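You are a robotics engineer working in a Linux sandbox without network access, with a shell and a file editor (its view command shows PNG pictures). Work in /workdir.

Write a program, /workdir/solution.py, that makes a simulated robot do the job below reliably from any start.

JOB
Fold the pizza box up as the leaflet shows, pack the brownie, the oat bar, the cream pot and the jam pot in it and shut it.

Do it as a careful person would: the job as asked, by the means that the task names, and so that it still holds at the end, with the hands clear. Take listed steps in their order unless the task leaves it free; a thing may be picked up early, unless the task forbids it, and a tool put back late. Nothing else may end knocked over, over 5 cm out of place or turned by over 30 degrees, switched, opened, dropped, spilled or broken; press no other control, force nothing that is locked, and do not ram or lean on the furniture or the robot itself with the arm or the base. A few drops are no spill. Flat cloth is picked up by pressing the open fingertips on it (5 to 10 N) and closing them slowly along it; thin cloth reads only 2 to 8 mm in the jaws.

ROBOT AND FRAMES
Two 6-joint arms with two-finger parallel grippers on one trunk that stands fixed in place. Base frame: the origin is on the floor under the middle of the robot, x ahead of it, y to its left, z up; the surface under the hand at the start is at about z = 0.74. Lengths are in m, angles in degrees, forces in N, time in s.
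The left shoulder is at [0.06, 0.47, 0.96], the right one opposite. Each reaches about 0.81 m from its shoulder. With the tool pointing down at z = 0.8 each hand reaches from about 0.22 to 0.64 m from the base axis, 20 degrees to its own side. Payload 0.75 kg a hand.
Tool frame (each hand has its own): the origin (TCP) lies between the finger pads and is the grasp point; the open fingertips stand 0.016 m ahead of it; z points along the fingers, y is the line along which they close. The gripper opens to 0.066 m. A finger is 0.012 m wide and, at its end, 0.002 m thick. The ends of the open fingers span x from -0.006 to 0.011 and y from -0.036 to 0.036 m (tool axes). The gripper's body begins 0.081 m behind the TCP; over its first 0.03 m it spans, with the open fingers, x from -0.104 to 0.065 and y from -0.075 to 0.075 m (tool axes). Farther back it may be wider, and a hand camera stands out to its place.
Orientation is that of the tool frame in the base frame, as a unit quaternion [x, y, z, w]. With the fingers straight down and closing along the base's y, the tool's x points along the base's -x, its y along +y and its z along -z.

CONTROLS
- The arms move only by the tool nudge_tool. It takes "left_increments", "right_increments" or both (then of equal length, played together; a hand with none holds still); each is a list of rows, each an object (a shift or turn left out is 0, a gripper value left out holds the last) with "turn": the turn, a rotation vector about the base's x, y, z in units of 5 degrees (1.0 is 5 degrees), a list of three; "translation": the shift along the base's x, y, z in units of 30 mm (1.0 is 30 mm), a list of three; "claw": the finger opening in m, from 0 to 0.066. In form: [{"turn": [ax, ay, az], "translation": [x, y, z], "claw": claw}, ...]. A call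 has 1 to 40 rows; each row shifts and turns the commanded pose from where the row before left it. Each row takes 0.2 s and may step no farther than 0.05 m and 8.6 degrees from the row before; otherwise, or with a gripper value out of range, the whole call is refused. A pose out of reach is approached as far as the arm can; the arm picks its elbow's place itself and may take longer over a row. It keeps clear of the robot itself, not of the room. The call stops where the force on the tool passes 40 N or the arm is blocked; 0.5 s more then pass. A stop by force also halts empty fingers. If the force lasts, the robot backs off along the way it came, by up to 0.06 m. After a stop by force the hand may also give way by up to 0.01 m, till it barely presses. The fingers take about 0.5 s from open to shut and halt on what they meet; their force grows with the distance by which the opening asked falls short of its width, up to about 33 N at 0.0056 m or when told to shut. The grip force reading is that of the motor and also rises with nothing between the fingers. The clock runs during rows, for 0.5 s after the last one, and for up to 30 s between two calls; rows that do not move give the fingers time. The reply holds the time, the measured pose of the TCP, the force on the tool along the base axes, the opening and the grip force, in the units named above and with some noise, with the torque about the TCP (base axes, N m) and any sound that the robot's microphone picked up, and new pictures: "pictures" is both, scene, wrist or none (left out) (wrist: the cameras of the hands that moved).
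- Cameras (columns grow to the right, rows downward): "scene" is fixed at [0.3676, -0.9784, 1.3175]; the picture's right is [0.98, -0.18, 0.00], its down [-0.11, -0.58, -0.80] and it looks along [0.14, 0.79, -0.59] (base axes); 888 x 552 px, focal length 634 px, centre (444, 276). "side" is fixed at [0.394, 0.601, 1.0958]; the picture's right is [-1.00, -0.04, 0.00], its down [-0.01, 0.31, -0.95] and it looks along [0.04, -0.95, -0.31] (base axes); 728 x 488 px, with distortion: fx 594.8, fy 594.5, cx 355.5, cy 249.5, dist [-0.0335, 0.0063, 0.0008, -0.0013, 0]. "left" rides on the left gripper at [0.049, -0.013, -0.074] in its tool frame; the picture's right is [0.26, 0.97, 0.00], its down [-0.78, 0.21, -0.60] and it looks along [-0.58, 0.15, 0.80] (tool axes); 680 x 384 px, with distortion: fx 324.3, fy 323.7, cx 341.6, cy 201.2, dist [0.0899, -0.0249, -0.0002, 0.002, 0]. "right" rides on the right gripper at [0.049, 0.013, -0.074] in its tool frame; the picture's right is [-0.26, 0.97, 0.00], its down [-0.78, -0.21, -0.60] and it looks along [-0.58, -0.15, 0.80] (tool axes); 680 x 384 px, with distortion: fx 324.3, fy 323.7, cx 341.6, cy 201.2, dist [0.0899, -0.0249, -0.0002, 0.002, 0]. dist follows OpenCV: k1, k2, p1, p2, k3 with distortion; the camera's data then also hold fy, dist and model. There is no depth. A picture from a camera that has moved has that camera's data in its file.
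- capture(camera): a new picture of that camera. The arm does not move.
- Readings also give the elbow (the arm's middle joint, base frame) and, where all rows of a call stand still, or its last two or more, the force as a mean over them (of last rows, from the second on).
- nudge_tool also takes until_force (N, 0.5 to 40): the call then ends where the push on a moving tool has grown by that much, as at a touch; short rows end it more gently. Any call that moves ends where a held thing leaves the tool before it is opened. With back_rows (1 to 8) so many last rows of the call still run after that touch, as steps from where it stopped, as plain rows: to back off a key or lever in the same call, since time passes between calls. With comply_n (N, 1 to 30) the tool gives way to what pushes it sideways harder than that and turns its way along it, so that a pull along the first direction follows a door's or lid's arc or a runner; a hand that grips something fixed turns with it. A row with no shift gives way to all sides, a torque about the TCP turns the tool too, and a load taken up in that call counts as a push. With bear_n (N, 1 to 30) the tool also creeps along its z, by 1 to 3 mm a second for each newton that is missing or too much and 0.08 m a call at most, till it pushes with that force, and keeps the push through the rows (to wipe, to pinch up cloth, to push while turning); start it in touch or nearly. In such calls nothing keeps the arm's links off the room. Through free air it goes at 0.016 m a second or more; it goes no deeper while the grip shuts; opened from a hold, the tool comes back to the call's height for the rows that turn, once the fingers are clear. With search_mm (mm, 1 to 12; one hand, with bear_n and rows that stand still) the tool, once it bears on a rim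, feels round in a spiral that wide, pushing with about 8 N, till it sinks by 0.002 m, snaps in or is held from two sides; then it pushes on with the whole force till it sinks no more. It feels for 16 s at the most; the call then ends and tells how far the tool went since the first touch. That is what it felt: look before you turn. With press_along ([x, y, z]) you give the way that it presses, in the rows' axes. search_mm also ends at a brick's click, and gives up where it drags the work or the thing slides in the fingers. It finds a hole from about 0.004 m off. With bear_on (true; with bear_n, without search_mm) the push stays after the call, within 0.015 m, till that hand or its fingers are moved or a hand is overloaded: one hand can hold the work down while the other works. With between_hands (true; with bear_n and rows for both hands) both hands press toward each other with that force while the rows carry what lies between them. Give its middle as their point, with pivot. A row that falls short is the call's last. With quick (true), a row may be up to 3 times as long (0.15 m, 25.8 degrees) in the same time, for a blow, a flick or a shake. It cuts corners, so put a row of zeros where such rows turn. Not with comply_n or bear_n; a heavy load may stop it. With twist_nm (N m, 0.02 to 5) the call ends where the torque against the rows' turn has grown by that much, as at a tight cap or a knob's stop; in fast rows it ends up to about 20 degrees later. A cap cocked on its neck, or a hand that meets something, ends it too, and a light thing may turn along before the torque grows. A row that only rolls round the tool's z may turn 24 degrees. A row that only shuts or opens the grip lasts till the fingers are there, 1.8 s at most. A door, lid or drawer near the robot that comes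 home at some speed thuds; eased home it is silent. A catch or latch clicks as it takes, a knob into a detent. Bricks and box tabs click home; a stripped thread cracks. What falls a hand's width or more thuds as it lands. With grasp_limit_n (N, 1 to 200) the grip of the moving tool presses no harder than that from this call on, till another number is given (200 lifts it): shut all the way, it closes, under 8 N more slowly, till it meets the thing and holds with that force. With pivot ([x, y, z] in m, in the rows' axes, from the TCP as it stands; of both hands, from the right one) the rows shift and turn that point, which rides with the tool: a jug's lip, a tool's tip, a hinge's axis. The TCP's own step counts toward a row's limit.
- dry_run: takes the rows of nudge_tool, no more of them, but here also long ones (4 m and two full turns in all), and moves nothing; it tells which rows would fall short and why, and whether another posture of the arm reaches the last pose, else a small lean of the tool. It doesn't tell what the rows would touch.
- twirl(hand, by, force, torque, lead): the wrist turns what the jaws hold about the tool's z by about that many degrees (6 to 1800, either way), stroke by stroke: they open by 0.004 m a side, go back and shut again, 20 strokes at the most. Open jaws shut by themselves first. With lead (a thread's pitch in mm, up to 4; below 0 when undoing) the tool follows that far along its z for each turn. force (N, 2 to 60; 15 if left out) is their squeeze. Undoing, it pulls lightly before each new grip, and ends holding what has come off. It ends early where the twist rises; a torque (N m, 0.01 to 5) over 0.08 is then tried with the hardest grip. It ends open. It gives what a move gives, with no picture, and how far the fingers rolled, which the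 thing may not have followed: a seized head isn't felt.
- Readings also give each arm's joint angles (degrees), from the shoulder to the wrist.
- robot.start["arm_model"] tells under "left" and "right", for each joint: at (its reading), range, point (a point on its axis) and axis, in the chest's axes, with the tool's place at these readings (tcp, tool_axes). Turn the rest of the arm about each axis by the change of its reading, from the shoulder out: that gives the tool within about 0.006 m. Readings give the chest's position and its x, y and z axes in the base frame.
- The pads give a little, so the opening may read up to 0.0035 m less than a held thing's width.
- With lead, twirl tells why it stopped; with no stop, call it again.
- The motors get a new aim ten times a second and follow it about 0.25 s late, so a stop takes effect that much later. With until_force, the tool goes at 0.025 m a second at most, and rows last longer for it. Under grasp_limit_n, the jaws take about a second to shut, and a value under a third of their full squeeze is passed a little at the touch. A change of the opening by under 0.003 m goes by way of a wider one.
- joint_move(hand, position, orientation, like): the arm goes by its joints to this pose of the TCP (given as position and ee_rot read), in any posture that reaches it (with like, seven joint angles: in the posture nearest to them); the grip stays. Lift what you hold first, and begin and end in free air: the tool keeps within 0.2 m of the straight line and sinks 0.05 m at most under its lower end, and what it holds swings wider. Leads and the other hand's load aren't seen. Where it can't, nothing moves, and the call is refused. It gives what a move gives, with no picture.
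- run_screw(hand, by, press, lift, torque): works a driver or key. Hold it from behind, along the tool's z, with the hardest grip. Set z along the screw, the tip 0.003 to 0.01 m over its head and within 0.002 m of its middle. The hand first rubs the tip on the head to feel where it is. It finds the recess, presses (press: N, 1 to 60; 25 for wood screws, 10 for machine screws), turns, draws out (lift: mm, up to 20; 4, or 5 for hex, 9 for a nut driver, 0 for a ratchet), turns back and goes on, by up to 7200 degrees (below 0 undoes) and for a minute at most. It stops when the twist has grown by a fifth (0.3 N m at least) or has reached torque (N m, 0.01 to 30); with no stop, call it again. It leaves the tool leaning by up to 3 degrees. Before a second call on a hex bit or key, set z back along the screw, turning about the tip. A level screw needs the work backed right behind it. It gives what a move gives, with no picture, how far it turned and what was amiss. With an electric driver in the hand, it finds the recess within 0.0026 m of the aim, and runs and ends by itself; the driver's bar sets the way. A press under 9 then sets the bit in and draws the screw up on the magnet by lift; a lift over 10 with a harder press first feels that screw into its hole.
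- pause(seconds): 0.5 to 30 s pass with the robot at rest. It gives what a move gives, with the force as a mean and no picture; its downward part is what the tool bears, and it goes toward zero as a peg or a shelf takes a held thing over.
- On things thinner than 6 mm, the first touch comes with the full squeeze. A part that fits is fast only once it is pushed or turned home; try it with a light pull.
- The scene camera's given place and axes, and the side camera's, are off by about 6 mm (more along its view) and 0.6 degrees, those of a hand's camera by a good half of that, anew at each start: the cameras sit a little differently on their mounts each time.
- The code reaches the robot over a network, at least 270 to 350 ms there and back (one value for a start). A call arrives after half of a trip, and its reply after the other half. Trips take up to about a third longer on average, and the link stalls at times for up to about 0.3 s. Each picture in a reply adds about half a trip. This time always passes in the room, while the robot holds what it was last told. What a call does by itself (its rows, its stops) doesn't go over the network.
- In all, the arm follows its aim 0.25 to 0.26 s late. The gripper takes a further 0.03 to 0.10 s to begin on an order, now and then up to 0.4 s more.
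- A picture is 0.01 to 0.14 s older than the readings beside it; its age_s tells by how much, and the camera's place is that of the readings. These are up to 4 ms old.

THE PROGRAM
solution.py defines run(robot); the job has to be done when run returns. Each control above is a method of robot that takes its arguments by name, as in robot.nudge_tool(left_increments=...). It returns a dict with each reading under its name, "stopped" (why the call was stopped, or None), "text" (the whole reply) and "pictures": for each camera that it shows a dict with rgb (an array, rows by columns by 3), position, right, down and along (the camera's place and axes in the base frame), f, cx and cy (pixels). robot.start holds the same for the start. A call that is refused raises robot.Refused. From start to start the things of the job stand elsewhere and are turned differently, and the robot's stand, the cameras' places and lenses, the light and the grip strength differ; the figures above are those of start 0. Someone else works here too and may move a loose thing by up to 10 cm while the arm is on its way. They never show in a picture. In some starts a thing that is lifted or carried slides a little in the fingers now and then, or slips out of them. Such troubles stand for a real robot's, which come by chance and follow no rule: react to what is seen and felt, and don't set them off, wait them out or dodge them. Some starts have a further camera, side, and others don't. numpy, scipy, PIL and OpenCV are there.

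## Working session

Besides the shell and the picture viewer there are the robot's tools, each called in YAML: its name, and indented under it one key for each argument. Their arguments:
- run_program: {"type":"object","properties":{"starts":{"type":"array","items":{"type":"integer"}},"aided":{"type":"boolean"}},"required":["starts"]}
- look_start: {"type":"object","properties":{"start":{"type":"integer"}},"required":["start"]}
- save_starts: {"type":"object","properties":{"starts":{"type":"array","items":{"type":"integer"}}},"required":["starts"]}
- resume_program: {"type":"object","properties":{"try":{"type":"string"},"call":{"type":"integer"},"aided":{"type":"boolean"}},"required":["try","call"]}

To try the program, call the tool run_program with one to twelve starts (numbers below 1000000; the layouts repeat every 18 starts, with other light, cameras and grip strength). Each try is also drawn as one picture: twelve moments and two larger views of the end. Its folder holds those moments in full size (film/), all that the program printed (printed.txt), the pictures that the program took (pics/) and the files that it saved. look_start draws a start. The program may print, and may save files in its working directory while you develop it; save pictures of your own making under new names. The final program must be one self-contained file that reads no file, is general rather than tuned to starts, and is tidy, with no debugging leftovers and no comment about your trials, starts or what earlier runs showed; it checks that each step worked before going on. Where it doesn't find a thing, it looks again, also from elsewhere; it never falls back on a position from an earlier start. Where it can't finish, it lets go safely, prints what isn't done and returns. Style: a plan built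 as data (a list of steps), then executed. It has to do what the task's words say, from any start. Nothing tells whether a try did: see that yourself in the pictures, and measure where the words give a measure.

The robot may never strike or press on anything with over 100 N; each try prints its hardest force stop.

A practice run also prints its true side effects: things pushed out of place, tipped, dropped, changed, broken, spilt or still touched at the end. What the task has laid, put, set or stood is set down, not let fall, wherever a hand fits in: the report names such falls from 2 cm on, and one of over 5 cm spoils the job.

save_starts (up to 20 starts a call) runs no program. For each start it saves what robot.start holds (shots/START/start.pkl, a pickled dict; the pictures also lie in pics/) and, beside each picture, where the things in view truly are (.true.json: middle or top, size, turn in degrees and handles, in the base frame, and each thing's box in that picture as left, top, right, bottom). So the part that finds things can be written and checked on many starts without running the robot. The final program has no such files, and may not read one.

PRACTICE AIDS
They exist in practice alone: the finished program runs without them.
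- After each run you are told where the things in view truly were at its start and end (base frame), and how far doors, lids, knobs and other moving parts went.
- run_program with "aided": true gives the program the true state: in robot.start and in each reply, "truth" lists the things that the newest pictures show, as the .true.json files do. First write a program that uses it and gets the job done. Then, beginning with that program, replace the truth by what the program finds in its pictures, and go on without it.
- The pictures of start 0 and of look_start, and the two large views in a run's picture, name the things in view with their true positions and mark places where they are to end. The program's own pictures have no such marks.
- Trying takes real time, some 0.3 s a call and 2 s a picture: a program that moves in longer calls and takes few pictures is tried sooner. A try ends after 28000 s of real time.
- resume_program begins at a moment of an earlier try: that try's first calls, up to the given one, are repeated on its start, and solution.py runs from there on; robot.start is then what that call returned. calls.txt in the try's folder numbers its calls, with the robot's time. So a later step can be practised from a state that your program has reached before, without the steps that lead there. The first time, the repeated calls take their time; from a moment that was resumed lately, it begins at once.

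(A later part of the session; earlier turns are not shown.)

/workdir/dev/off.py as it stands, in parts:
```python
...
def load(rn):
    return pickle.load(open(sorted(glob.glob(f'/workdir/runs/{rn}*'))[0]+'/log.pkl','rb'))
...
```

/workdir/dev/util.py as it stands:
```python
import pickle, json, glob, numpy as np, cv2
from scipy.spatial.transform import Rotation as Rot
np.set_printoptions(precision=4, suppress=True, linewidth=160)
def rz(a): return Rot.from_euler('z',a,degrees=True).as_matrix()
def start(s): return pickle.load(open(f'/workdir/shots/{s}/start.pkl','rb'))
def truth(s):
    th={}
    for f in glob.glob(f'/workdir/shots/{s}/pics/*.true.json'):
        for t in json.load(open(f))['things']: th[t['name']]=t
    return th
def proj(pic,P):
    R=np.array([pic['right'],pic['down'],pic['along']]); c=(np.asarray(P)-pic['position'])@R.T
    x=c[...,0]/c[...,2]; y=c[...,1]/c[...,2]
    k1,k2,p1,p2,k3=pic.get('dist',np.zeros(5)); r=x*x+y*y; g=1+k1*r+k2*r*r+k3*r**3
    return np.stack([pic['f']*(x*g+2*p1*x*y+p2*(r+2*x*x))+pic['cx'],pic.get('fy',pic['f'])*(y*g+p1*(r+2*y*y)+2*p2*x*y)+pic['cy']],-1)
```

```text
truly, parts that move: pizza box right front ear turns from 90 (shut) to 0 (open) degrees: -0 at the start, -26.2 to 137.8 on the way, 89.5 at the end; pizza box inner wall turns from 90 (shut) to 0 (open) degrees: 0 at the start, -1 to 109.6 on the way, 88.3 at the end; pizza box wall top turns from 90 (shut) to 0 (open) degrees: -0 at the start, -0 to 113.2 on the way, 90.8 at the end; pizza box front wall turns from 90 (shut) to 0 (open) degrees: -0 at the start, -0.3 to 93 on the way, 89.3 at the end; pizza box right side turns from 90 (shut) to 0 (open) degrees: 0 at the start, 0 to 145.4 on the way, 89.2 at the end; pizza box left front ear turns from 90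 (shut) to 0 (open) degrees: -0 at the start, -20.5 to 130.6 on the way, 89.5 at the end; pizza box right back ear turns from 90 (shut) to 0 (open) degrees: 0 at the start, -26.2 to 148.5 on the way, 89.3 at the end; pizza box left side turns from 90 (shut) to 0 (open) degrees: 0 at the start, 0 to 143.4 on the way, 89.2 at the end
MARK 854 press t=1719
END BW=87 FW=89 IW=88 LBE=89 LFE=90 LW=90 LS=89 lid=94 LF=86 RBE=89 RFE=90 RW=96 RS=89 WT=91 box=[ 394. -204.  741.] -174.0 tilt=0

start 53: the program ran to its end; ended at 1830 s after 905 calls; force stops 4, the hardest at 48 N; side effects: none; picture: runs/097_start53/film.png
truly, at the start (base frame, m): pizza box middle [0.421, -0.285, 0.741], turned 171.0 degrees; brownie middle [0.454, 0.102, 0.757], turned 85.0 degrees; pizza box inside top [0.421, -0.286, 0.743], turned 171.0 degrees; oat bar middle [0.471, 0.193, 0.755], turned 168.0 degrees; cream pot middle [0.562, 0.085, 0.755], turned 81.0 degrees; jam pot middle [0.577, 0.174, 0.755], turned 81.0 degrees; pizza box right front ear middle [0.332, -0.154, 0.741], turned to -0.0 degrees (shut 90.0, open 0.0); pizza box right side middle [0.314, -0.268, 0.741], turned to 0.0 degrees (shut 90.0, open 0.0); pizza box front wall middle [0.438, -0.173, 0.741], turned to -0.0 degrees (shut 90.0, open 0.0); pizza box wall top middle [0.442, -0.148, 0.741], turned to 0.0 degrees (shut 90.0, open 0.0); pizza box inner wall middle [0.446, -0.124, 0.741], turned to 0.0 degrees (shut 90.0, open 0.0); snack tray middle [0.515, 0.138, 0.742], turned 81.0 degrees; blue tea towel middle [0.4, 0.395, 0.767], its own corners [[0.459, 0.474, 0.75], [0.409, 0.427, 0.745], [0.318, 0.312, 0.746], [0.435, 0.405, 0.773]], 19% lying open; pizza box right back ear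 middle [0.297, -0.379, 0.741], turned to 0.0 degrees (shut 90.0, open 0.0); pizza box left front ear middle [0.545, -0.187, 0.741], turned to -0.0 degrees (shut 90.0, open 0.0); pizza box back wall middle [0.404, -0.396, 0.741], turned to -0.0 degrees (shut 90.0, open 0.0)
truly, at the end (base frame, m): pizza box middle [0.403, -0.204, 0.741], turned -174.0 degrees; brownie middle [0.438, -0.245, 0.755], turned 95.0 degrees; pizza box inside top [0.404, -0.206, 0.743], turned -174.0 degrees; oat bar middle [0.43, -0.169, 0.753], turned 97.0 degrees; cream pot middle [0.367, -0.24, 0.753], turned -10.0 degrees; jam pot middle [0.368, -0.169, 0.753], turned 86.0 degrees; blue tea towel middle [0.4, 0.395, 0.767], its own corners [[0.459, 0.474, 0.75], [0.409, 0.427, 0.745], [0.318, 0.312, 0.746], [0.435, 0.405, 0.773]], 19% lying open; pizza box right back ear middle [0.351, -0.299, 0.763], turned to 89.3 degrees (shut 90.0, open 0.0); pizza box back wall middle [0.413, -0.297, 0.763], turned to 87.1 degrees (shut 90.0, open 0.0); green napkin middle [0.534, 0.417, 0.76], its own corners [[0.551, 0.476, 0.745], [0.578, 0.394, 0.745], [0.514, 0.31, 0.751], [0.437, 0.45, 0.768]], 31% lying open; laundry tray middle [0.535, 0.42, 0.762], turned -90.0 degrees; pizza box left back ear middle [0.475, -0.286, 0.763], turned to 89.3 degrees (shut 90.0, open 0.0); pizza box lid middle [0.404, -0.211, 0.783], turned to 93.6 degrees (shut 90.0, open 0.0); pizza box right lid wing middle [0.324, -0.217, 0.767], turned to 94.3 degrees (shut 90.0, open 0.0); pizza box right side middle [0.317, -0.214, 0.763], turned to 89.5 degrees (shut 90.0, open 0.0); pizza box left lid wing middle [0.485, -0.2, 0.767], turned to 91.0 degrees (shut 90.0, open 0.0)
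truly, parts that move: pizza box right front ear turns from 90 (shut) to 0 (open) degrees: -0 at the start, -25.6 to 137.1 on the way, 89.5 at the end; pizza box right side turns from 90 (shut) to 0 (open) degrees: 0 at the start, 0 to 145.3 on the way, 89.5 at the end; pizza box front wall turns from 90 (shut) to 0 (open) degrees: -0 at the start, -0.3 to 94.9 on the way, 89.3 at the end; pizza box wall top turns from 90 (shut) to 0 (open) degrees: 0 at the start, -0.1 to 105 on the way, 92.9 at the end; pizza box inner wall turns from 90 (shut) to 0 (open) degrees: 0 at the start, 0 to 110.2 on the way, 86.2 at the end; pizza box right back ear turns from 90 (shut) to 0 (open) degrees: 0 at the start, -25.6 to 146.3 on the way, 89.3 at the end; pizza box left front ear turns from 90 (shut) to 0 (open) degrees: -0 at the start, -23.7 to 132.1 on the way, 89.5 at the end; pizza box back wall turns from 90 (shut) to 0 (open) degrees: -0 at the start, -0.2 to 90.6 on the way, 87.1 at the end
MARK 903 press t=1819
END BW=87 FW=89 IW=86 LBE=89 LFE=90 LW=91 LS=90 lid=94 LF=86 RBE=89 RFE=90 RW=94 RS=90 WT=93 box=[ 403. -204.  741.] -174.0 tilt=0
```

```bash
cd /workdir/dev; grep -n "MARK.*check" ../runs/097_start44/dev.log; awk '/MARK.*check/{f=1} f' ../runs/097_start44/dev.log | cut -c1-260; cat v.py
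```

```text
175:MARK 771 check t=1548
MARK 771 check t=1548
772 tuck_ l p=[  11.6 -132.9  102.7] d=[ 1.6 -2.9 -7.3] dr=[-1.7 -0.   0.9] F=[ 4. -7.  3.] w=65.9 g=0   BW=40 FW=89 IW=84 LBE=87 LFE=90 LW=91 LS=90 lid=12 LF=71 RBE=85 RFE=90 RW=96 RS=90 WT=95 box=[ 397. -199.  741.] -172.0 tilt=0
774 tuck_ l p=[ 11.8 -99.6  26.7] d=[ 1.8 -2.1 -0.3] dr=[ 0.2 -0.1  0.2] F=[ 3. -7.  4.] w=0.0 g=20   BW=40 FW=89 IW=84 LBE=87 LFE=90 LW=91 LS=90 lid=12 LF=71 RBE=85 RFE=90 RW=96 RS=90 WT=95 box=[ 397. -199.  741.] -172.0 tilt=0
775 tuck_ l p=[  9.4 -95.6  27. ] d=[-0.6 -0.2  0. ] dr=[-0.1  0.4 -0.1] F=[ 5. -9.  4.] w=0.0 g=21   BW=40 FW=89 IW=84 LBE=87 LFE=90 LW=91 LS=90 lid=12 LF=71 RBE=85 RFE=90 RW=96 RS=90 WT=95 box=[ 398. -199.  741.] -172.0 tilt=0
776 tuck_ r p=[  2.5 301.9 157.1] d=[ 2.5 -1.5  7.4] dr=[ 1.1 -0.3 -0.8] F=[0. 0. 2.] w=43.7 g=0   BW=40 FW=89 IW=84 LBE=87 LFE=90 LW=91 LS=90 lid=12 LF=71 RBE=85 RFE=90 RW=96 RS=90 WT=95 box=[ 398. -200.  741.] -172.0 tilt=0
777 tuck_ r p=[  0.7 251.1 108.9] d=[ 0.7  0.  -2.2] dr=[0.4 0.3 0. ] F=[-2.  0.  3.] w=43.7 g=0   BW=40 FW=89 IW=84 LBE=87 LFE=90 LW=91 LS=90 lid=12 LF=71 RBE=85 RFE=90 RW=96 RS=90 WT=95 box=[ 398. -200.  741.] -172.0 tilt=0
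779 tuck_ r p=[ -3.2 -18.3  88.9] d=[-3.2  2.2  0.9] dr=[0.5 0.2 0.2] F=[4. 2. 4.] w=43.5 g=0   BW=40 FW=89 IW=84 LBE=87 LFE=90 LW=91 LS=90 lid=68 LF=71 RBE=85 RFE=90 RW=96 RS=90 WT=95 box=[ 398. -202.  741.] -172.0 tilt=0
780 tuck_ r p=[  1.9 -19.5  85.5] d=[ 1.9  0.9 -2.5] dr=[ 0.1 -0.4  0.2] F=[-6. -0.  0.] w=43.9 g=0   BW=40 FW=89 IW=84 LBE=87 LFE=90 LW=91 LS=90 lid=70 LF=71 RBE=85 RFE=90 RW=96 RS=90 WT=95 box=[ 398. -202.  741.] -172.0 tilt=0
781 tuck_ r p=[  1.5 -20.1  85.2] d=[ 1.5  0.3 -2.7] dr=[ 0.2 -0.2 -0.2] F=[ 0.  1. -4.] w=43.9 g=0   BW=40 FW=89 IW=84 LBE=87 LFE=90 LW=91 LS=90 lid=70 LF=71 RBE=85 RFE=90 RW=96 RS=90 WT=95 box=[ 398. -202.  741.] -172.0 tilt=0
782 tuck_ r p=[ -1.  -21.8  89.3] d=[-1.  -1.3  1.3] dr=[-0.1 -0.2  0.1] F=[ 1. -1. -3.] w=43.7 g=0   BW=40 FW=89 IW=84 LBE=87 LFE=90 LW=91 LS=90 lid=69 LF=71 RBE=85 RFE=90 RW=96 RS=90 WT=95 box=[ 398. -202.  741.] -172.0 tilt=0
783 tuck_ l p=[  8.2 -85.  104.8] d=[-1.8  1.5 -0.7] dr=[ 0.1 -0.2  0.3] F=[ 5. -9.  2.] w=23.9 g=0   BW=40 FW=89 IW=84 LBE=87 LFE=90 LW=91 LS=90 lid=68 LF=71 RBE=85 RFE=90 RW=96 RS=90 WT=95 box=[ 398. -202.  741.] -172.0 tilt=0
784 tuck_ l p=[  9.6 -83.1 103.5] d=[-0.4  0.4  0. ] dr=[-0.2  0.1 -0. ] F=[ 6. -9.  1.] w=23.9 g=0   BW=40 FW=89 IW=84 LBE=87 LFE=90 LW=91 LS=90 lid=68 LF=71 RBE=85 RFE=90 RW=96 RS=90 WT=95 box=[ 398. -202.  741.] -172.0 tilt=0
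785 tuck_ l p=[  9.2 -75.   96.1] d=[-0.8 -0.5  0.6] dr=[ 0.  -0.1 -0.1] F=[  6. -11.   4.] w=23.9 g=0   BW=40 FW=89 IW=84 LBE=87 LFE=90 LW=91 LS=90 lid=75 LF=71 RBE=85 RFE=90 RW=96 RS=90 WT=95 box=[ 398. -203.  741.] -172.0 tilt=0
786 tuck_ r p=[  1.8 120.8  10.1] d=[ 1.8 -0.6  4.1] dr=[-0.5  0.2  0.5] F=[0. 1. 3.] w=43.7 g=0   BW=85 FW=89 IW=84 LBE=89 LFE=90 LW=91 LS=90 lid=75 LF=71 RBE=89 RFE=90 RW=96 RS=90 WT=95 box=[ 398. -203.  741.] -172.0 tilt=0
787 tuck_ r p=[ -0.4 111.5   2.9] d=[-0.4  6.1 -1.1] dr=[0.5 0.4 0.3] F=[8. 7. 6.] w=43.9 g=1   BW=85 FW=89 IW=84 LBE=89 LFE=90 LW=91 LS=90 lid=75 LF=71 RBE=89 RFE=90 RW=96 RS=90 WT=95 box=[ 398. -204.  741.] -172.0 tilt=0
788 tuck_ r p=[ -1.6 110.7   2.8] d=[-1.6  5.3 -1.2] dr=[ 0.5 -0.2 -0. ] F=[ 7. 12.  3.] w=43.9 g=1   BW=86 FW=89 IW=84 LBE=89 LFE=90 LW=91 LS=90 lid=74 LF=71 RBE=89 RFE=90 RW=96 RS=90 WT=95 box=[ 400. -203.  741.] -172.0 tilt=0
789 tuck_ r p=[ -1.1 109.8   2.8] d=[-1.1  4.4 -1.2] dr=[ 0.2 -0.  -0.4] F=[-11.  12.  -1.] w=43.5 g=0   BW=86 FW=89 IW=84 LBE=89 LFE=90 LW=91 LS=90 lid=74 LF=71 RBE=89 RFE=90 RW=96 RS=90 WT=95 box=[ 400. -202.  741.] -173.0 tilt=0
790 tuck_ r p=[  1.7 109.5  -0.9] d=[ 1.7  4.1 -0.9] dr=[ 0.  -0.3 -0.6] F=[-8. 17. 20.] w=43.3 g=0   BW=87 FW=89 IW=84 LBE=89 LFE=90 LW=91 LS=90 lid=73 LF=71 RBE=89 RFE=90 RW=96 RS=90 WT=95 box=[ 400. -202.  741.] -173.0 tilt=0
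791 tuck_ l p=[  3.2 -78.8  87.3] d=[-6.8 -7.3  0.8] dr=[-0.6  0.6 -1.1] F=[-0. -5.  2.] w=24.3 g=0 stopped in row 3 (left hand): the force on the tool passed its limit at 40 N (th  BW=86 FW=89 IW=84 LBE=89 LFE=90 LW=91 LS=90 lid=77 LF=75 RBE=89 RFE=90 RW=96 R
792 tuck_ l p=[  2.9 -74.9  89.8] d=[-7.1 -3.4  3.3] dr=[-0.   0.3  0.7] F=[  4. -18.   6.] w=20.5 g=0   BW=85 FW=89 IW=84 LBE=89 LFE=90 LW=91 LS=90 lid=77 LF=72 RBE=89 RFE=90 RW=96 RS=90 WT=95 box=[ 403. -204.  741.] -174.0 tilt=0
793 tuck_ l p=[  3.1 -73.   88.8] d=[-6.9 -1.4  2.4] dr=[0.2 0.3 0.8] F=[  3. -20.   7.] w=20.1 g=0   BW=85 FW=89 IW=84 LBE=89 LFE=90 LW=91 LS=90 lid=78 LF=72 RBE=89 RFE=90 RW=96 RS=90 WT=95 box=[ 403. -206.  741.] -174.0 tilt=0
794 tuck_ l p=[  4.6 -71.5  89.1] d=[-5.4 -0.   2.6] dr=[0.6 0.  0.4] F=[ -3. -12.   7.] w=20.3 g=0   BW=85 FW=89 IW=84 LBE=89 LFE=90 LW=91 LS=90 lid=78 LF=72 RBE=89 RFE=90 RW=96 RS=90 WT=95 box=[ 402. -207.  741.] -173.0 tilt=0
795 tuck_ l p=[  8.1 -73.9  71.9] d=[-1.9 -4.3 -4.6] dr=[-0.7 -0.2  0.1] F=[ -1. -20.   7.] w=19.8 g=0   BW=86 FW=89 IW=84 LBE=89 LFE=90 LW=91 LS=90 lid=83 LF=72 RBE=89 RFE=90 RW=96 RS=90 WT=95 box=[ 401. -209.  741.] -172.0 tilt=0
796 tuck_ l p=[  8.8 -70.6  74.3] d=[-1.2 -1.1 -2.2] dr=[-0.4 -0.1  0.3] F=[  2. -27.   6.] w=19.6 g=0   BW=86 FW=89 IW=84 LBE=89 LFE=90 LW=91 LS=90 lid=82 LF=72 RBE=89 RFE=90 RW=96 RS=90 WT=95 box=[ 401. -211.  741.] -172.0 tilt=0
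797 tuck_ l p=[  9.1 -69.9  75. ] d=[-0.9 -0.4 -1.5] dr=[-0.2 -0.1  0.2] F=[ -5. -14.   4.] w=19.8 g=0   BW=86 FW=89 IW=84 LBE=89 LFE=90 LW=91 LS=90 lid=82 LF=72 RBE=89 RFE=90 RW=96 RS=90 WT=95 box=[ 401. -212.  741.] -172.0 tilt=0
798 tuck_ l p=[  9.3 -69.5  75.4] d=[-0.7 -0.  -1.1] dr=[-0.1  0.1  0. ] F=[ -6. -12.   2.] w=19.8 g=0   BW=86 FW=89 IW=84 LBE=89 LFE=90 LW=91 LS=90 lid=82 LF=72 RBE=89 RFE=90 RW=96 RS=90 WT=95 box=[ 400. -212.  741.] -172.0 tilt=0
799 tuck_ l p=[ 10.9 -69.6  70.5] d=[ 0.9 -0.1  4. ] dr=[ 0.5  0.1 -0.3] F=[ -6. -15.   7.] w=19.6 g=0   BW=86 FW=89 IW=84 LBE=89 LFE=90 LW=91 LS=90 lid=83 LF=71 RBE=89 RFE=90 RW=96 RS=90 WT=95 box=[ 400. -213.  741.] -171.0 tilt=0
800 tuck_ l p=[ 10.3 -69.8  63.2] d=[ 0.3 -0.3 -3.2] dr=[-0.3 -0.1 -0.2] F=[  3. -29.   7.] w=19.2 g=0   BW=86 FW=89 IW=84 LBE=89 LFE=90 LW=91 LS=90 lid=86 LF=61 RBE=89 RFE=90 RW=96 RS=90 WT=95 box=[ 400. -214.  741.] -172.0 tilt=0
801 tuck_ l p=[ 10.3 -70.   62.5] d=[ 0.3 -0.5 -4. ] dr=[-0.4 -0.1  0.1] F=[-10.  -6.   1.] w=19.8 g=0   BW=86 FW=89 IW=84 LBE=89 LFE=90 LW=91 LS=90 lid=86 LF=60 RBE=89 RFE=90 RW=96 RS=90 WT=95 box=[ 400. -214.  741.] -172.0 tilt=0
802 tuck_ l p=[ 10.6 -70.2  62.5] d=[ 0.6 -0.7 -4. ] dr=[-0.5 -0.3  0.2] F=[ -5. -11.   0.] w=19.8 g=0   BW=86 FW=89 IW=84 LBE=89 LFE=90 LW=91 LS=90 lid=86 LF=60 RBE=89 RFE=90 RW=96 RS=90 WT=95 box=[ 400. -214.  741.] -172.0 tilt=0
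803 tuck_ l p=[ 11.  -69.8  61.4] d=[1.  0.7 3.4] dr=[ 0.4  0.2 -0.4] F=[ -5. -13.   5.] w=19.4 g=0   BW=86 FW=89 IW=84 LBE=89 LFE=90 LW=91 LS=90 lid=86 LF=59 RBE=89 RFE=90 RW=96 RS=90 WT=95 box=[ 400. -214.  741.] -171.0 tilt=0
804 tuck_ l p=[ 11.  -69.9  61. ] d=[1.  0.6 3. ] dr=[ 0.4 -0.  -0.1] F=[  2. -23.   5.] w=19.6 g=0   BW=86 FW=89 IW=84 LBE=89 LFE=90 LW=91 LS=90 lid=86 LF=59 RBE=89 RFE=90 RW=96 RS=90 WT=95 box=[ 400. -214.  741.] -172.0 tilt=0
805 tuck_ l p=[ 10.7 -70.1  59.2] d=[0.7 0.4 1.2] dr=[0.1 0.  0.2] F=[  4. -26.   7.] w=19.6 g=0   BW=86 FW=89 IW=84 LBE=89 LFE=90 LW=91 LS=90 lid=87 LF=56 RBE=89 RFE=90 RW=96 RS=90 WT=95 box=[ 400. -215.  741.] -172.0 tilt=0
806 tuck_ l p=[ 10.7 -70.1  58.5] d=[0.7 0.4 0.5] dr=[0.  0.2 0.1] F=[  4. -26.   7.] w=19.6 g=0   BW=86 FW=89 IW=84 LBE=89 LFE=90 LW=91 LS=90 lid=87 LF=55 RBE=89 RFE=90 RW=96 RS=90 WT=95 box=[ 400. -215.  741.] -172.0 tilt=0
807 tuck_ l p=[ 13.1 -73.1  55.3] d=[ 3.1  4.4 -2.7] dr=[-0.1 -0.4 -0.2] F=[-9.  4. -1.] w=20.7 g=0   BW=89 FW=89 IW=84 LBE=90 LFE=90 LW=91 LS=90 lid=85 LF=53 RBE=90 RFE=90 RW=96 RS=90 WT=95 box=[ 399. -215.  741.] -171.0 tilt=0
808 tuck_ l p=[ 15.8 -77.1  54.2] d=[ 5.8  0.4 -3.8] dr=[ 0.  -0.2 -0.4] F=[-8.  7. -2.] w=21.1 g=0   BW=91 FW=89 IW=84 LBE=90 LFE=90 LW=91 LS=90 lid=84 LF=52 RBE=90 RFE=90 RW=96 RS=90 WT=95 box=[ 397. -212.  741.] -170.0 tilt=0
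809 tuck_ l p=[ 14.7 -77.7  55.2] d=[ 4.7 -0.2 -2.8] dr=[-0.4  0.1 -0.4] F=[ 2. -9. -2.] w=20.5 g=0   BW=90 FW=89 IW=84 LBE=90 LFE=90 LW=91 LS=90 lid=84 LF=54 RBE=90 RFE=90 RW=96 RS=90 WT=95 box=[ 397. -211.  741.] -171.0 tilt=0
810 tuck_ l p=[ 11.4 -76.2  59.9] d=[1.4 1.3 1.9] dr=[ 0.2  0.1 -0.6] F=[-0. -5. -2.] w=20.5 g=0   BW=89 FW=89 IW=84 LBE=90 LFE=90 LW=91 LS=90 lid=84 LF=57 RBE=90 RFE=90 RW=96 RS=90 WT=95 box=[ 399. -211.  741.] -172.0 tilt=0
811 tuck_ r p=[ -5.3 116.3   9.1] d=[-5.3 10.9  6.1] dr=[0.5 0.8 0.1] F=[ 3.  9. -7.] w=44.1 g=1   BW=89 FW=89 IW=84 LBE=90 LFE=90 LW=91 LS=90 lid=84 LF=57 RBE=90 RFE=90 RW=96 RS=90 WT=95 box=[ 405. -211.  746.] -172.0 tilt=3
812 tuck_ r p=[-18.3 194.2 143.3] d=[-18.3  -1.2  13.3] dr=[-1.2  2.5 -1.3] F=[-1. -0. -5.] w=43.7 g=0   BW=89 FW=89 IW=84 LBE=90 LFE=90 LW=91 LS=90 lid=84 LF=62 RBE=90 RFE=90 RW=94 RS=90 WT=95 box=[ 404. -215.  741.] -170.0 tilt=0
  share 813 tuck_ 1.00 BW=89 FW=89 IW=84 LBE=90 LFE=90 LW=91 LS=90 lid=84 LF=62 RBE=90 RFE=90 RW=94 RS=90 WT=95 box=[ 404. -215.  741.] -170.0 tilt=0
MARK 813 tuck_ t=1629
814 press r p=[  0.7 -18.5 113.3] d=[0.7 1.9 5.3] dr=[ 0.7  0.4 -0.5] F=[5. 3. 1.] w=43.7 g=0   BW=89 FW=89 IW=84 LBE=90 LFE=90 LW=91 LS=90 lid=84 LF=62 RBE=90 RFE=90 RW=94 RS=90 WT=95 box=[ 404. -215.  741.] -170.0 tilt=0
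815 press r p=[  1.5 -25.3  72.7] d=[ 1.5 -0.2  0.1] dr=[-0.3  0.   0.3] F=[-1.  1.  4.] w=43.7 g=0   BW=89 FW=89 IW=84 LBE=90 LFE=90 LW=91 LS=90 lid=83 LF=62 RBE=90 RFE=90 RW=94 RS=90 WT=95 box=[ 404. -215.  741.] -170.0 tilt=0
816 press r p=[ -0.7 -30.2  55.9] d=[-0.7 -2.1  3.2] dr=[-0.3  0.4 -0.1] F=[1. 1. 8.] w=44.1 g=1   BW=89 FW=89 IW=84 LBE=90 LFE=90 LW=91 LS=90 lid=86 LF=38 RBE=90 RFE=90 RW=94 RS=90 WT=95 box=[ 404. -215.  741.] -170.0 tilt=0
817 press r p=[ -0.7 -28.8  53.9] d=[-0.7 -0.7  1.1] dr=[-0.1 -0.1 -0.5] F=[ 4. -1.  7.] w=43.5 g=0   BW=89 FW=89 IW=84 LBE=90 LFE=90 LW=91 LS=90 lid=88 LF=26 RBE=90 RFE=90 RW=94 RS=90 WT=95 box=[ 404. -215.  741.] -170.0 tilt=0
818 press r p=[ -0.4 -27.4  52.3] d=[-0.4  0.7 -0.5] dr=[ 0.2 -0.1 -0.3] F=[ 2. -0.  8.] w=43.5 g=0   BW=89 FW=89 IW=84 LBE=90 LFE=90 LW=91 LS=90 lid=91 LF=15 RBE=90 RFE=90 RW=94 RS=90 WT=95 box=[ 404. -216.  741.] -170.0 tilt=0
819 press l p=[  15.  -144.9  131.3] d=[5.  5.1 1.3] dr=[-0.1 -0.3 -0.2] F=[-4. 10. -4.] w=65.9 g=0   BW=89 FW=89 IW=84 LBE=90 LFE=90 LW=91 LS=90 lid=91 LF=13 RBE=90 RFE=90 RW=94 RS=90 WT=95 box=[ 404. -216.  741.] -170.0 tilt=0
820 press l p=[ -69.2 -710.9  256.2] d=[-2.7  6.5 16.5] dr=[ 2.7 -0.7 -0.8] F=[-7. -1.  1.] w=65.9 g=0   BW=89 FW=89 IW=84 LBE=90 LFE=90 LW=91 LS=90 lid=91 LF=10 RBE=90 RFE=90 RW=94 RS=90 WT=95 box=[ 404. -216.  741.] -170.0 tilt=0
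821 press r p=[ -0.6 -27.4  49.5] d=[-0.6  1.   2.8] dr=[-0.2 -0.1  0.1] F=[ 2.  3. 14.] w=43.5 g=0   BW=89 FW=89 IW=84 LBE=90 LFE=90 LW=91 LS=90 lid=92 LF=-4 RBE=90 RFE=90 RW=94 RS=90 WT=95 box=[ 404. -216.  741.] -170.0 tilt=0
822 press r p=[ -0.6 -28.   47. ] d=[-0.6  0.4  0.3] dr=[-0.1  0.1  0.1] F=[ 2.  4. 14.] w=43.9 g=0   BW=89 FW=89 IW=84 LBE=90 LFE=90 LW=91 LS=90 lid=93 LF=-36 RBE=90 RFE=90 RW=94 RS=90 WT=95 box=[ 404. -216.  741.] -170.0 tilt=0
823 press r p=[  1.7 -26.4  94.3] d=[  2.2   1.6 -12.7] dr=[ 0.8 -0.8  0.2] F=[ 0.  0. -5.] w=43.7 g=0   BW=89 FW=89 IW=84 LBE=90 LFE=90 LW=91 LS=90 lid=76 LF=-7 RBE=90 RFE=90 RW=94 RS=90 WT=95 box=[ 404. -216.  741.] -170.0 tilt=0
824 press r p=[ 67.9 -19.6 242. ] d=[-1.6 -1.1  3. ] dr=[-0.4 -2.1  0.7] F=[-1. -1.  2.] w=65.7 g=0   BW=89 FW=89 IW=84 LBE=90 LFE=90 LW=91 LS=90 lid=56 LF=-5 RBE=90 RFE=90 RW=94 RS=90 WT=95 box=[ 403. -215.  741.] -170.0 tilt=0
  see 826 press  WT=90/95 IW=89/84 lid=92/56 LF=87/-5 box=[ 407. -218.  190.] e=[ 3.7 -3.2] t=1656
827 press r p=[111.  194.  274.9] d=[-0.6 -1.6  5.1] dr=[-0.9  0.   0. ] F=[-6.  0.  3.] w=65.7 g=0   BW=52 FW=89 IW=84 LBE=90 LFE=90 LW=91 LS=90 lid=56 LF=-5 RBE=87 RFE=90 RW=94 RS=90 WT=95 box=[ 403. -215.  741.] -170.0 tilt=0
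MARK 827 press t=1661
END BW=52 FW=89 IW=84 LBE=90 LFE=90 LW=91 LS=90 lid=56 LF=-5 RBE=87 RFE=90 RW=94 RS=90 WT=95 box=[ 403. -215.  741.] -170.0 tilt=0
# usage: v.py run cols width  n:cam[:x0,y0,x1,y1] ...
import sys,glob
from util import *
r=sys.argv[1].split('_'); run=sorted(glob.glob(f'/workdir/runs/{int(r[0]):03d}_*'+(f'start{r[1]}' if r[1:] else '')))[0]; cols,w=int(sys.argv[2]),int(sys.argv[3])
log=pickle.load(open(run+'/log.pkl','rb')); ims=[]
ent={e[3] if len(e)>3 else i+1:e for i,e in enumerate(log)}
for a in sys.argv[4:]:
    t=a.split(':'); cam={'r':'right','l':'left','s':'scene','d':'side'}[t[1]]
    ns=[int(t[0])] if '-' not in t[0] else range(int(t[0].split('-')[0]),int(t[0].split('-')[1])+1)
    for n in ns:
        if n not in ent or cam not in ent[n][1].get('pictures',{}): continue
        im=ent[n][1]['pictures'][cam]['rgb']; im=(im if im.ndim==3 else cv2.imdecode(im,1))[:,:,::-1]
        if len(t)>2: c=list(map(int,t[2].split(','))); im=im[c[1]:c[3],c[0]:c[2]]
        im=(255*(im/255.)**.8).astype(np.uint8)
        im=cv2.resize(im,(w,int(im.shape[0]*w/im.shape[1])),interpolation=cv2.INTER_AREA if w<im.shape[1] else cv2.INTER_CUBIC)
        cv2.putText(im,f'{n} {ent[n][0]}',(4,16),0,.55,(0,0,255),2); ims.append(im)
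h=max(i.shape[0] for i in ims); ims=[np.pad(i,((0,h-i.shape[0]),(0,0),(0,0))) for i in ims]
while len(ims)%cols: ims.append(np.zeros_like(ims[0]))
cv2.imwrite('/workdir/dev/a.png',np.vstack([np.hstack(ims[r:r+cols]) for r in range(0,len(ims),cols)]))
```

```bash
cd /workdir/dev; python3 v.py 097_44 3 560 785:l 791:l 795:l 800:l 807:l 813:l 825:r 826:s 822:r; for s in 36 43; do echo; awk '/MARK.*check/{f=1} f' ../runs/097_start$s/dev.log | grep -E "tuck_" | sed -E 's/FW=89 IW=8. LBE=.. LFE=.. LW=.. LS=..//; s/RBE=.. RFE=.. RW=.. RS=.. WT=..//; s/dr=\[[^]]*\]//' | cut -c1-200 | tail -28; done
```

```text
795 tuck_ l p=[  8.8 -75.5  97.3] d=[-1.2 -0.9  1.8]  F=[  7. -11.   2.] w=24.0 g=0   BW=41  lid=73 LF=72  box=[ 404. -207.  741.] -173.0 tilt=0
796 tuck_ l p=[  8.9 -74.7  95.4] d=[-1.1 -0.2 -0.1]  F=[  5. -12.   3.] w=24.0 g=0   BW=41  lid=76 LF=72  box=[ 404. -207.  741.] -173.0 tilt=0
797 tuck_ r p=[  2.1 121.2  10.1] d=[ 2.1 -0.2  4.1]  F=[-2.  1.  3.] w=43.9 g=0   BW=85  lid=75 LF=72  box=[ 404. -208.  741.] -173.0 tilt=0
798 tuck_ r p=[ -0.1 110.    2.9] d=[-0.1  4.6 -1.1]  F=[7. 7. 6.] w=43.9 g=0   BW=85  lid=75 LF=72  box=[ 405. -209.  741.] -173.0 tilt=0
799 tuck_ r p=[ -1.8 109.6   3.6] d=[-1.8  4.2 -0.4]  F=[ 6. 10. -0.] w=43.9 g=1   BW=86  lid=74 LF=72  box=[ 406. -208.  741.] -173.0 tilt=0
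800 tuck_ r p=[ -2.  108.8   3.6] d=[-2.   3.4 -0.4]  F=[-6. 11.  0.] w=43.9 g=0   BW=86  lid=74 LF=72  box=[ 407. -208.  741.] -173.0 tilt=0
801 tuck_ r p=[ -0.  108.3  -0.2] d=[-0.   2.9 -0.2]  F=[-8. 12. 22.] w=43.8 g=0   BW=87  lid=74 LF=72  box=[ 407. -208.  741.] -173.0 tilt=0
802 tuck_ l p=[  6.9 -73.1  87.7] d=[-3.1 -1.6  1.2]  F=[ 1. -7.  3.] w=24.1 g=0   BW=87  lid=75 LF=78  box=[ 407. -208.  741.] -173.0 tilt=0
803 tuck_ l p=[  8.9 -72.   84.7] d=[-1.1 -0.4 -1.7]  F=[  4. -12.   4.] w=24.1 g=1   BW=88  lid=76 LF=82  box=[ 407. -208.  741.] -173.0 tilt=0
804 tuck_ l p=[ 10.8 -71.2  85.2] d=[ 0.8  0.3 -1.3]  F=[-5.  6.  0.] w=24.1 g=0   BW=88  lid=76 LF=85  box=[ 406. -208.  741.] -173.0 tilt=0
805 tuck_ l p=[ 12.1 -71.6  83.6] d=[ 2.1 -0.1 -2.9]  F=[-4.  6. -2.] w=24.1 g=0   BW=88  lid=76 LF=84  box=[ 406. -208.  741.] -173.0 tilt=0
806 tuck_ l p=[ 11.8 -69.3  80.3] d=[1.8 0.3 3.8]  F=[  6. -11.   4.] w=24.3 g=1   BW=88  lid=77 LF=92  box=[ 406. -208.  741.] -173.0 tilt=0
807 tuck_ l p=[ 10.7 -68.4  78.3] d=[0.7 1.1 1.8]  F=[ 3. -7.  4.] w=24.1 g=1   BW=88  lid=78 LF=95  box=[ 407. -208.  741.] -173.0 tilt=0
808 tuck_ l p=[  9.7 -69.   76.6] d=[-0.3  0.5  0.1]  F=[ 0. -1.  3.] w=24.3 g=1   BW=88  lid=78 LF=94  box=[ 407. -208.  741.] -174.0 tilt=0
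809 tuck_ l p=[  9.4 -71.   65. ] d=[-0.6 -1.5 -1.5]  F=[-0.  1.  3.] w=24.3 g=1   BW=88  lid=82 LF=91  box=[ 407. -208.  741.] -174.0 tilt=0
810 tuck_ l p=[  9.4 -70.3  65.1] d=[-0.6 -0.8 -1.4]  F=[ 2. -5.  3.] w=24.3 g=1   BW=88  lid=82 LF=94  box=[ 407. -208.  741.] -174.0 tilt=0
811 tuck_ l p=[  9.6 -69.8  63.9] d=[-0.4 -0.3 -2.5]  F=[-2.  2. -0.] w=24.4 g=2   BW=88  lid=83 LF=95  box=[ 407. -208.  741.] -173.0 tilt=0
812 tuck_ l p=[ 10.2 -70.2  64. ] d=[ 0.2 -0.7 -2.4]  F=[ 1. -4. -1.] w=24.3 g=1   BW=88  lid=83 LF=94  box=[ 407. -208.  741.] -173.0 tilt=0
813 tuck_ l p=[ 10. -70.  64.] d=[0.  0.5 6. ]  F=[-2.  0.  3.] w=24.1 g=0   BW=88  lid=83 LF=94  box=[ 407. -208.  741.] -173.0 tilt=0
814 tuck_ l p=[ 10.2 -70.7  58.9] d=[ 0.2 -0.2  0.9]  F=[-1.  0.  4.] w=24.4 g=1   BW=88  lid=85 LF=93  box=[ 407. -208.  741.] -173.0 tilt=0
815 tuck_ l p=[ 12.  -76.   55.2] d=[ 2.   1.5 -2.8]  F=[-6. 12. -2.] w=23.7 g=0   BW=87  lid=87 LF=90  box=[ 406. -205.  741.] -173.0 tilt=0
816 tuck_ l p=[ 12.4 -77.5  55.3] d=[ 2.4  0.  -2.7]  F=[-5. 12. -1.] w=23.7 g=0   BW=86  lid=87 LF=89  box=[ 406. -204.  741.] -173.0 tilt=0
817 tuck_ l p=[  8.4 -79.3  57.1] d=[-1.6 -1.8 -0.9]  F=[ 2. -3. -3.] w=24.0 g=0   BW=86  lid=87 LF=89  box=[ 406. -203.  741.] -173.0 tilt=0
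818 tuck_ l p=[  9.7 -76.7  59.2] d=[-0.3  0.8  1.2]  F=[-3.  7. -2.] w=24.0 g=0   BW=86  lid=87 LF=89  box=[ 406. -203.  741.] -173.0 tilt=0
819 tuck_ r p=[  5.2 100.2   0.4] d=[ 5.2 -5.2 -2.6]  F=[ 1.  5. -5.] w=44.2 g=1   BW=89  lid=84 LF=101  box=[ 405. -201.  742.] -174.0 tilt=0
820 tuck_ r p=[  1.2 183.3 127.7] d=[  1.2 -12.1  -2.3]  F=[ 1.  0. -5.] w=43.9 g=0   BW=89  lid=86 LF=90  box=[ 405. -203.  741.] -174.0 tilt=0
  share 821 tuck_ 1.00 BW=89  lid=86 LF=90  box=[ 405. -203.  741.] -174.0 tilt=0
MARK 821 tuck_ t=1690

824 tuck_ r p=[  1.2 120.9   9.8] d=[ 1.2 -0.5  3.8]  F=[0. 1. 2.] w=43.7 g=0   BW=86  lid=74 LF=68  box=[ 394. -208.  741.] -173.0 tilt=0
825 tuck_ r p=[ -1.9 111.3   4.1] d=[-1.9  5.9  0.1]  F=[6. 9. 6.] w=43.8 g=0   BW=87  lid=73 LF=68  box=[ 395. -208.  741.] -173.0 tilt=0
826 tuck_ r p=[ -0.8 103.2   4.1] d=[-0.8 -2.2  0.1]  F=[5. 6. 2.] w=43.7 g=0   BW=91  lid=69 LF=89  box=[ 394. -203.  741.] -173.0 tilt=0
827 tuck_ r p=[ -0.  102.8   3.7] d=[-0.  -2.6 -0.3]  F=[-4.  0.  0.] w=43.8 g=0   BW=90  lid=69 LF=90  box=[ 394. -202.  741.] -173.0 tilt=0
828 tuck_ r p=[  2.8 104.4  -0. ] d=[ 2.8 -1.  -0. ]  F=[-2. -1. 27.] w=43.1 g=0   BW=90  lid=70 LF=88  box=[ 394. -202.  741.] -173.0 tilt=0
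829 tuck_ l p=[  8.6 -72.5  87.7] d=[-1.4 -1.   1.2]  F=[ 2. -8.  3.] w=24.2 g=1   BW=90  lid=72 LF=98  box=[ 394. -202.  741.] -173.0 tilt=0
830 tuck_ l p=[  8.8 -72.5  84.7] d=[-1.2 -1.  -1.8]  F=[  4. -10.   5.] w=24.2 g=1   BW=90  lid=73 LF=100  box=[ 394. -202.  741.] -173.0 tilt=0
831 tuck_ l p=[  9.8 -70.5  86.3] d=[-0.2  1.  -0.2]  F=[ 3. -9.  2.] w=24.2 g=0   BW=90  lid=72 LF=103  box=[ 393. -202.  741.] -173.0 tilt=0
832 tuck_ l p=[ 11.1 -68.9  78.7] d=[1.1 0.7 2.2]  F=[ 3. -8.  4.] w=16.3 g=6   BW=90  lid=76 LF=128  box=[ 393. -203.  741.] -173.0 tilt=0
833 tuck_ l p=[ 11.6 -70.5  73.7] d=[ 1.6 -1.  -2.8]  F=[  5. -10.   3.] w=22.1 g=2   BW=90  lid=77 LF=112  box=[ 393. -203.  741.] -173.0 tilt=0
834 tuck_ l p=[ 10.7 -68.8  75.3] d=[ 0.7  0.7 -1.2]  F=[ 1. -3.  1.] w=22.5 g=2   BW=90  lid=76 LF=114  box=[ 393. -203.  741.] -173.0 tilt=0
835 tuck_ l p=[ 10.1 -70.7  72.7] d=[ 0.1 -1.1 -3.8]  F=[-4.  7.  1.] w=27.0 g=2   BW=90  lid=76 LF=105  box=[ 393. -203.  741.] -173.0 tilt=0
836 tuck_ l p=[  9.1 -69.7  70.1] d=[-0.9 -0.2  3.6]  F=[ 3. -7.  4.] w=22.0 g=4   BW=90  lid=78 LF=116  box=[ 393. -203.  741.] -173.0 tilt=0
837 tuck_ l p=[  8.8 -68.7  70. ] d=[-1.2  0.8  3.5]  F=[-1. -1.  4.] w=24.5 g=2   BW=90  lid=77 LF=114  box=[ 393. -203.  741.] -173.0 tilt=0
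838 tuck_ l p=[  9.  -69.2  67.5] d=[-1.   0.3  1. ]  F=[ 3. -7.  3.] w=24.6 g=3   BW=90  lid=78 LF=113  box=[ 393. -203.  741.] -173.0 tilt=0
839 tuck_ l p=[ 10.1 -69.4  67.1] d=[0.1 0.1 0.6]  F=[ 1. -3.  3.] w=24.6 g=2   BW=90  lid=78 LF=113  box=[ 392. -203.  741.] -172.0 tilt=0
840 tuck_ l p=[ 11.  -72.9  54.3] d=[ 1.  -2.4 -3.7]  F=[-1. -2.  2.] w=24.4 g=2   BW=90  lid=84 LF=106  box=[ 392. -203.  741.] -172.0 tilt=0
841 tuck_ l p=[ 11.1 -70.3  56.5] d=[ 1.1  0.2 -1.5]  F=[ 3. -5.  1.] w=24.1 g=1 stopped in row 2 (left hand): the held thing left the tool; the commanded pose i  BW=90  lid=83 LF=114  box=[ 392. -203
842 tuck_ l p=[ 10.2 -71.   55.2] d=[ 0.2 -0.4 -2.7]  F=[-4.  6. -1.] w=24.2 g=2   BW=90  lid=83 LF=111  box=[ 392. -203.  741.] -172.0 tilt=0
843 tuck_ l p=[ 10.5 -71.4  54.3] d=[ 0.5 -0.9 -3.6]  F=[-4.  8. -1.] w=24.4 g=2   BW=90  lid=84 LF=110  box=[ 392. -203.  741.] -172.0 tilt=0
844 tuck_ l p=[ 10.9 -77.4  54.7] d=[ 0.9  0.1 -3.3]  F=[-6. 12. -5.] w=23.9 g=0   BW=89  lid=85 LF=92  box=[ 392. -203.  741.] -172.0 tilt=0
845 tuck_ l p=[  9.2 -78.3  56.6] d=[-0.8 -0.8 -1.4]  F=[-6.  9. -5.] w=23.9 g=0   BW=89  lid=85 LF=92  box=[ 392. -203.  741.] -172.0 tilt=0
846 tuck_ l p=[ 10.8 -77.8  56.8] d=[ 0.8 -0.3 -1.2]  F=[-4.  6. -5.] w=23.9 g=0   BW=89  lid=85 LF=92  box=[ 392. -203.  741.] -172.0 tilt=0
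847 tuck_ l p=[ 10.4 -77.7  57.4] d=[ 0.4 -0.2 -0.5]  F=[-1.  3. -4.] w=23.9 g=0   BW=89  lid=85 LF=92  box=[ 392. -203.  741.] -172.0 tilt=0
848 tuck_ r p=[ -5.5 101.6  13.6] d=[-5.5 -3.8 10.6]  F=[ 1.  0. -5.] w=43.7 g=0   BW=88  lid=85 LF=91  box=[ 392. -202.  741.] -172.0 tilt=0
849 tuck_ r p=[-14.1 186.8 145.1] d=[-14.1  -8.6  15.1]  F=[-0. -1. -4.] w=43.7 g=0   BW=88  lid=86 LF=90  box=[ 392. -202.  741.] -172.0 tilt=0
  share 850 tuck_ 1.00 BW=88  lid=86 LF=90  box=[ 392. -202.  741.] -172.0 tilt=0
MARK 850 tuck_ t=1745
```

View /workdir/dev/a.png

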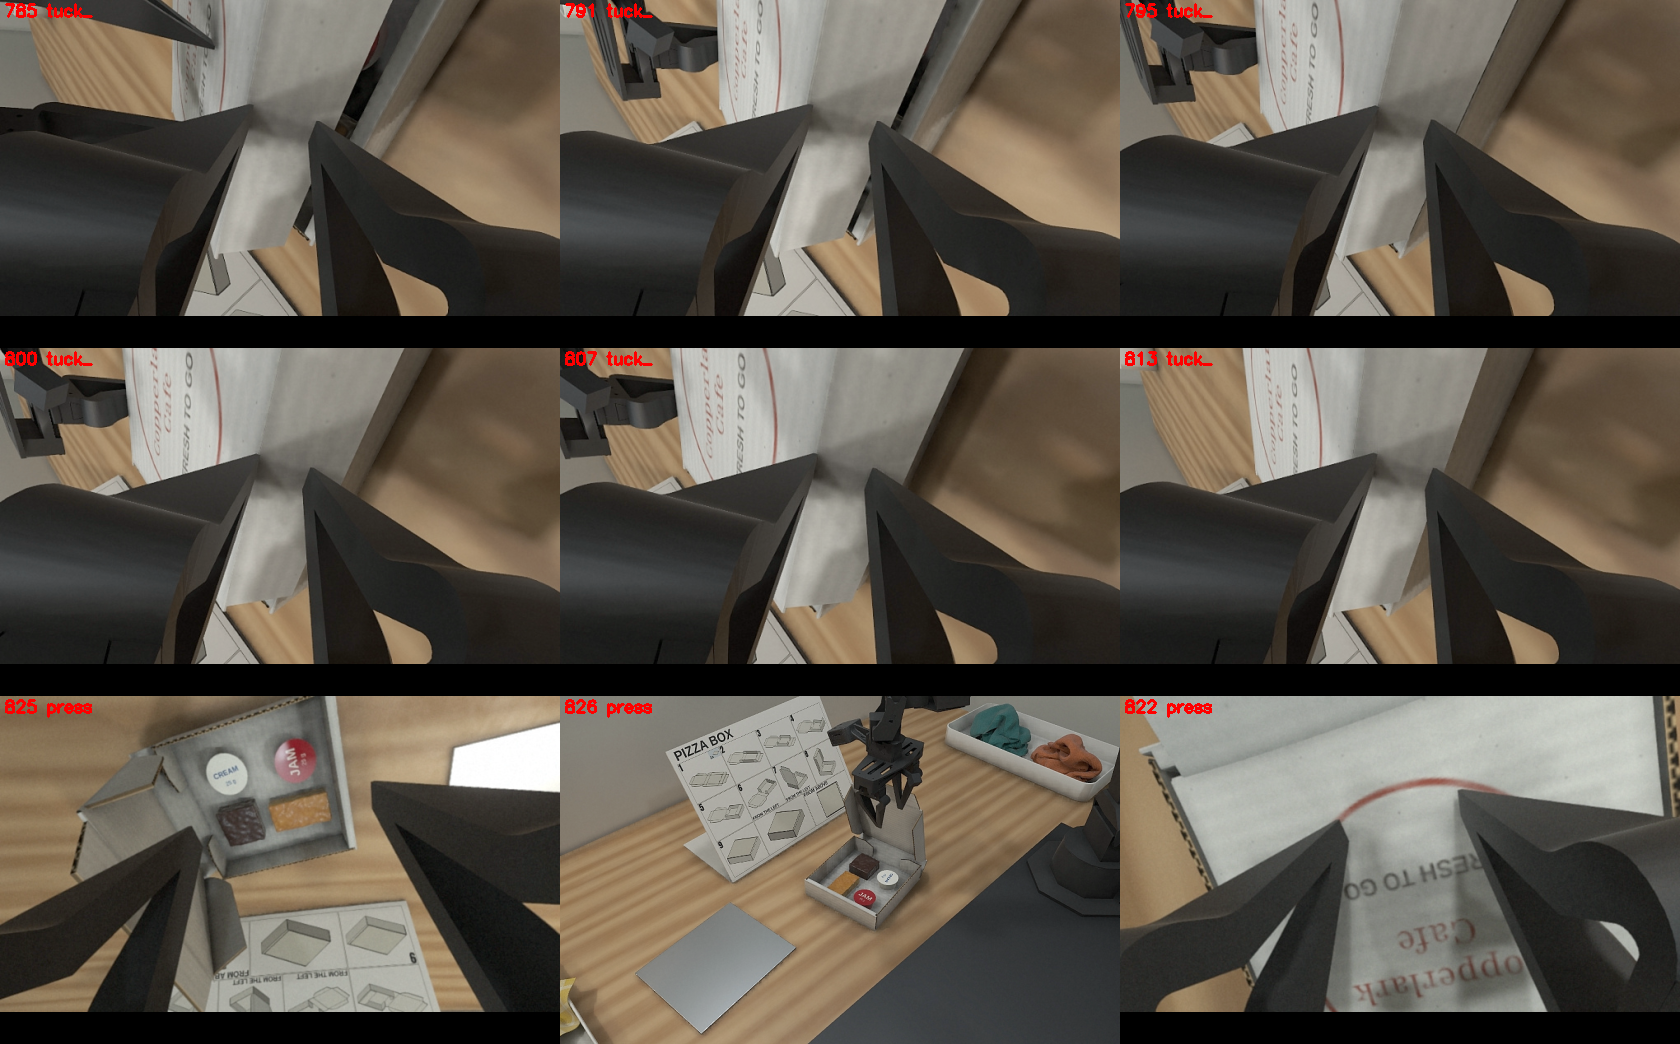

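```bash
cd /workdir/dev; cat > t37.py <<'E'
import sys,glob,re
from util import *
ims=[]
for run in sorted(glob.glob('/workdir/runs/097_*')):
    log=pickle.load(open(run+'/log.pkl','rb')); ent={e[3]:e for e in log}
    n=int(re.findall(r'share (\d+) tuck',open(run+'/dev.log').read())[-1])
    im=cv2.imdecode(ent[n][1]['pictures']['left']['rgb'],1)[:,:,::-1][:300,200:620].copy()
    cv2.putText(im,run[-2:],(4,16),0,.55,(0,0,255),2); ims.append(im)
cv2.imwrite('a.png',np.vstack([np.hstack(ims[r:r+4]) for r in range(0,12,4)]))
E
python3 t37.py
```

```text
(no output)
```

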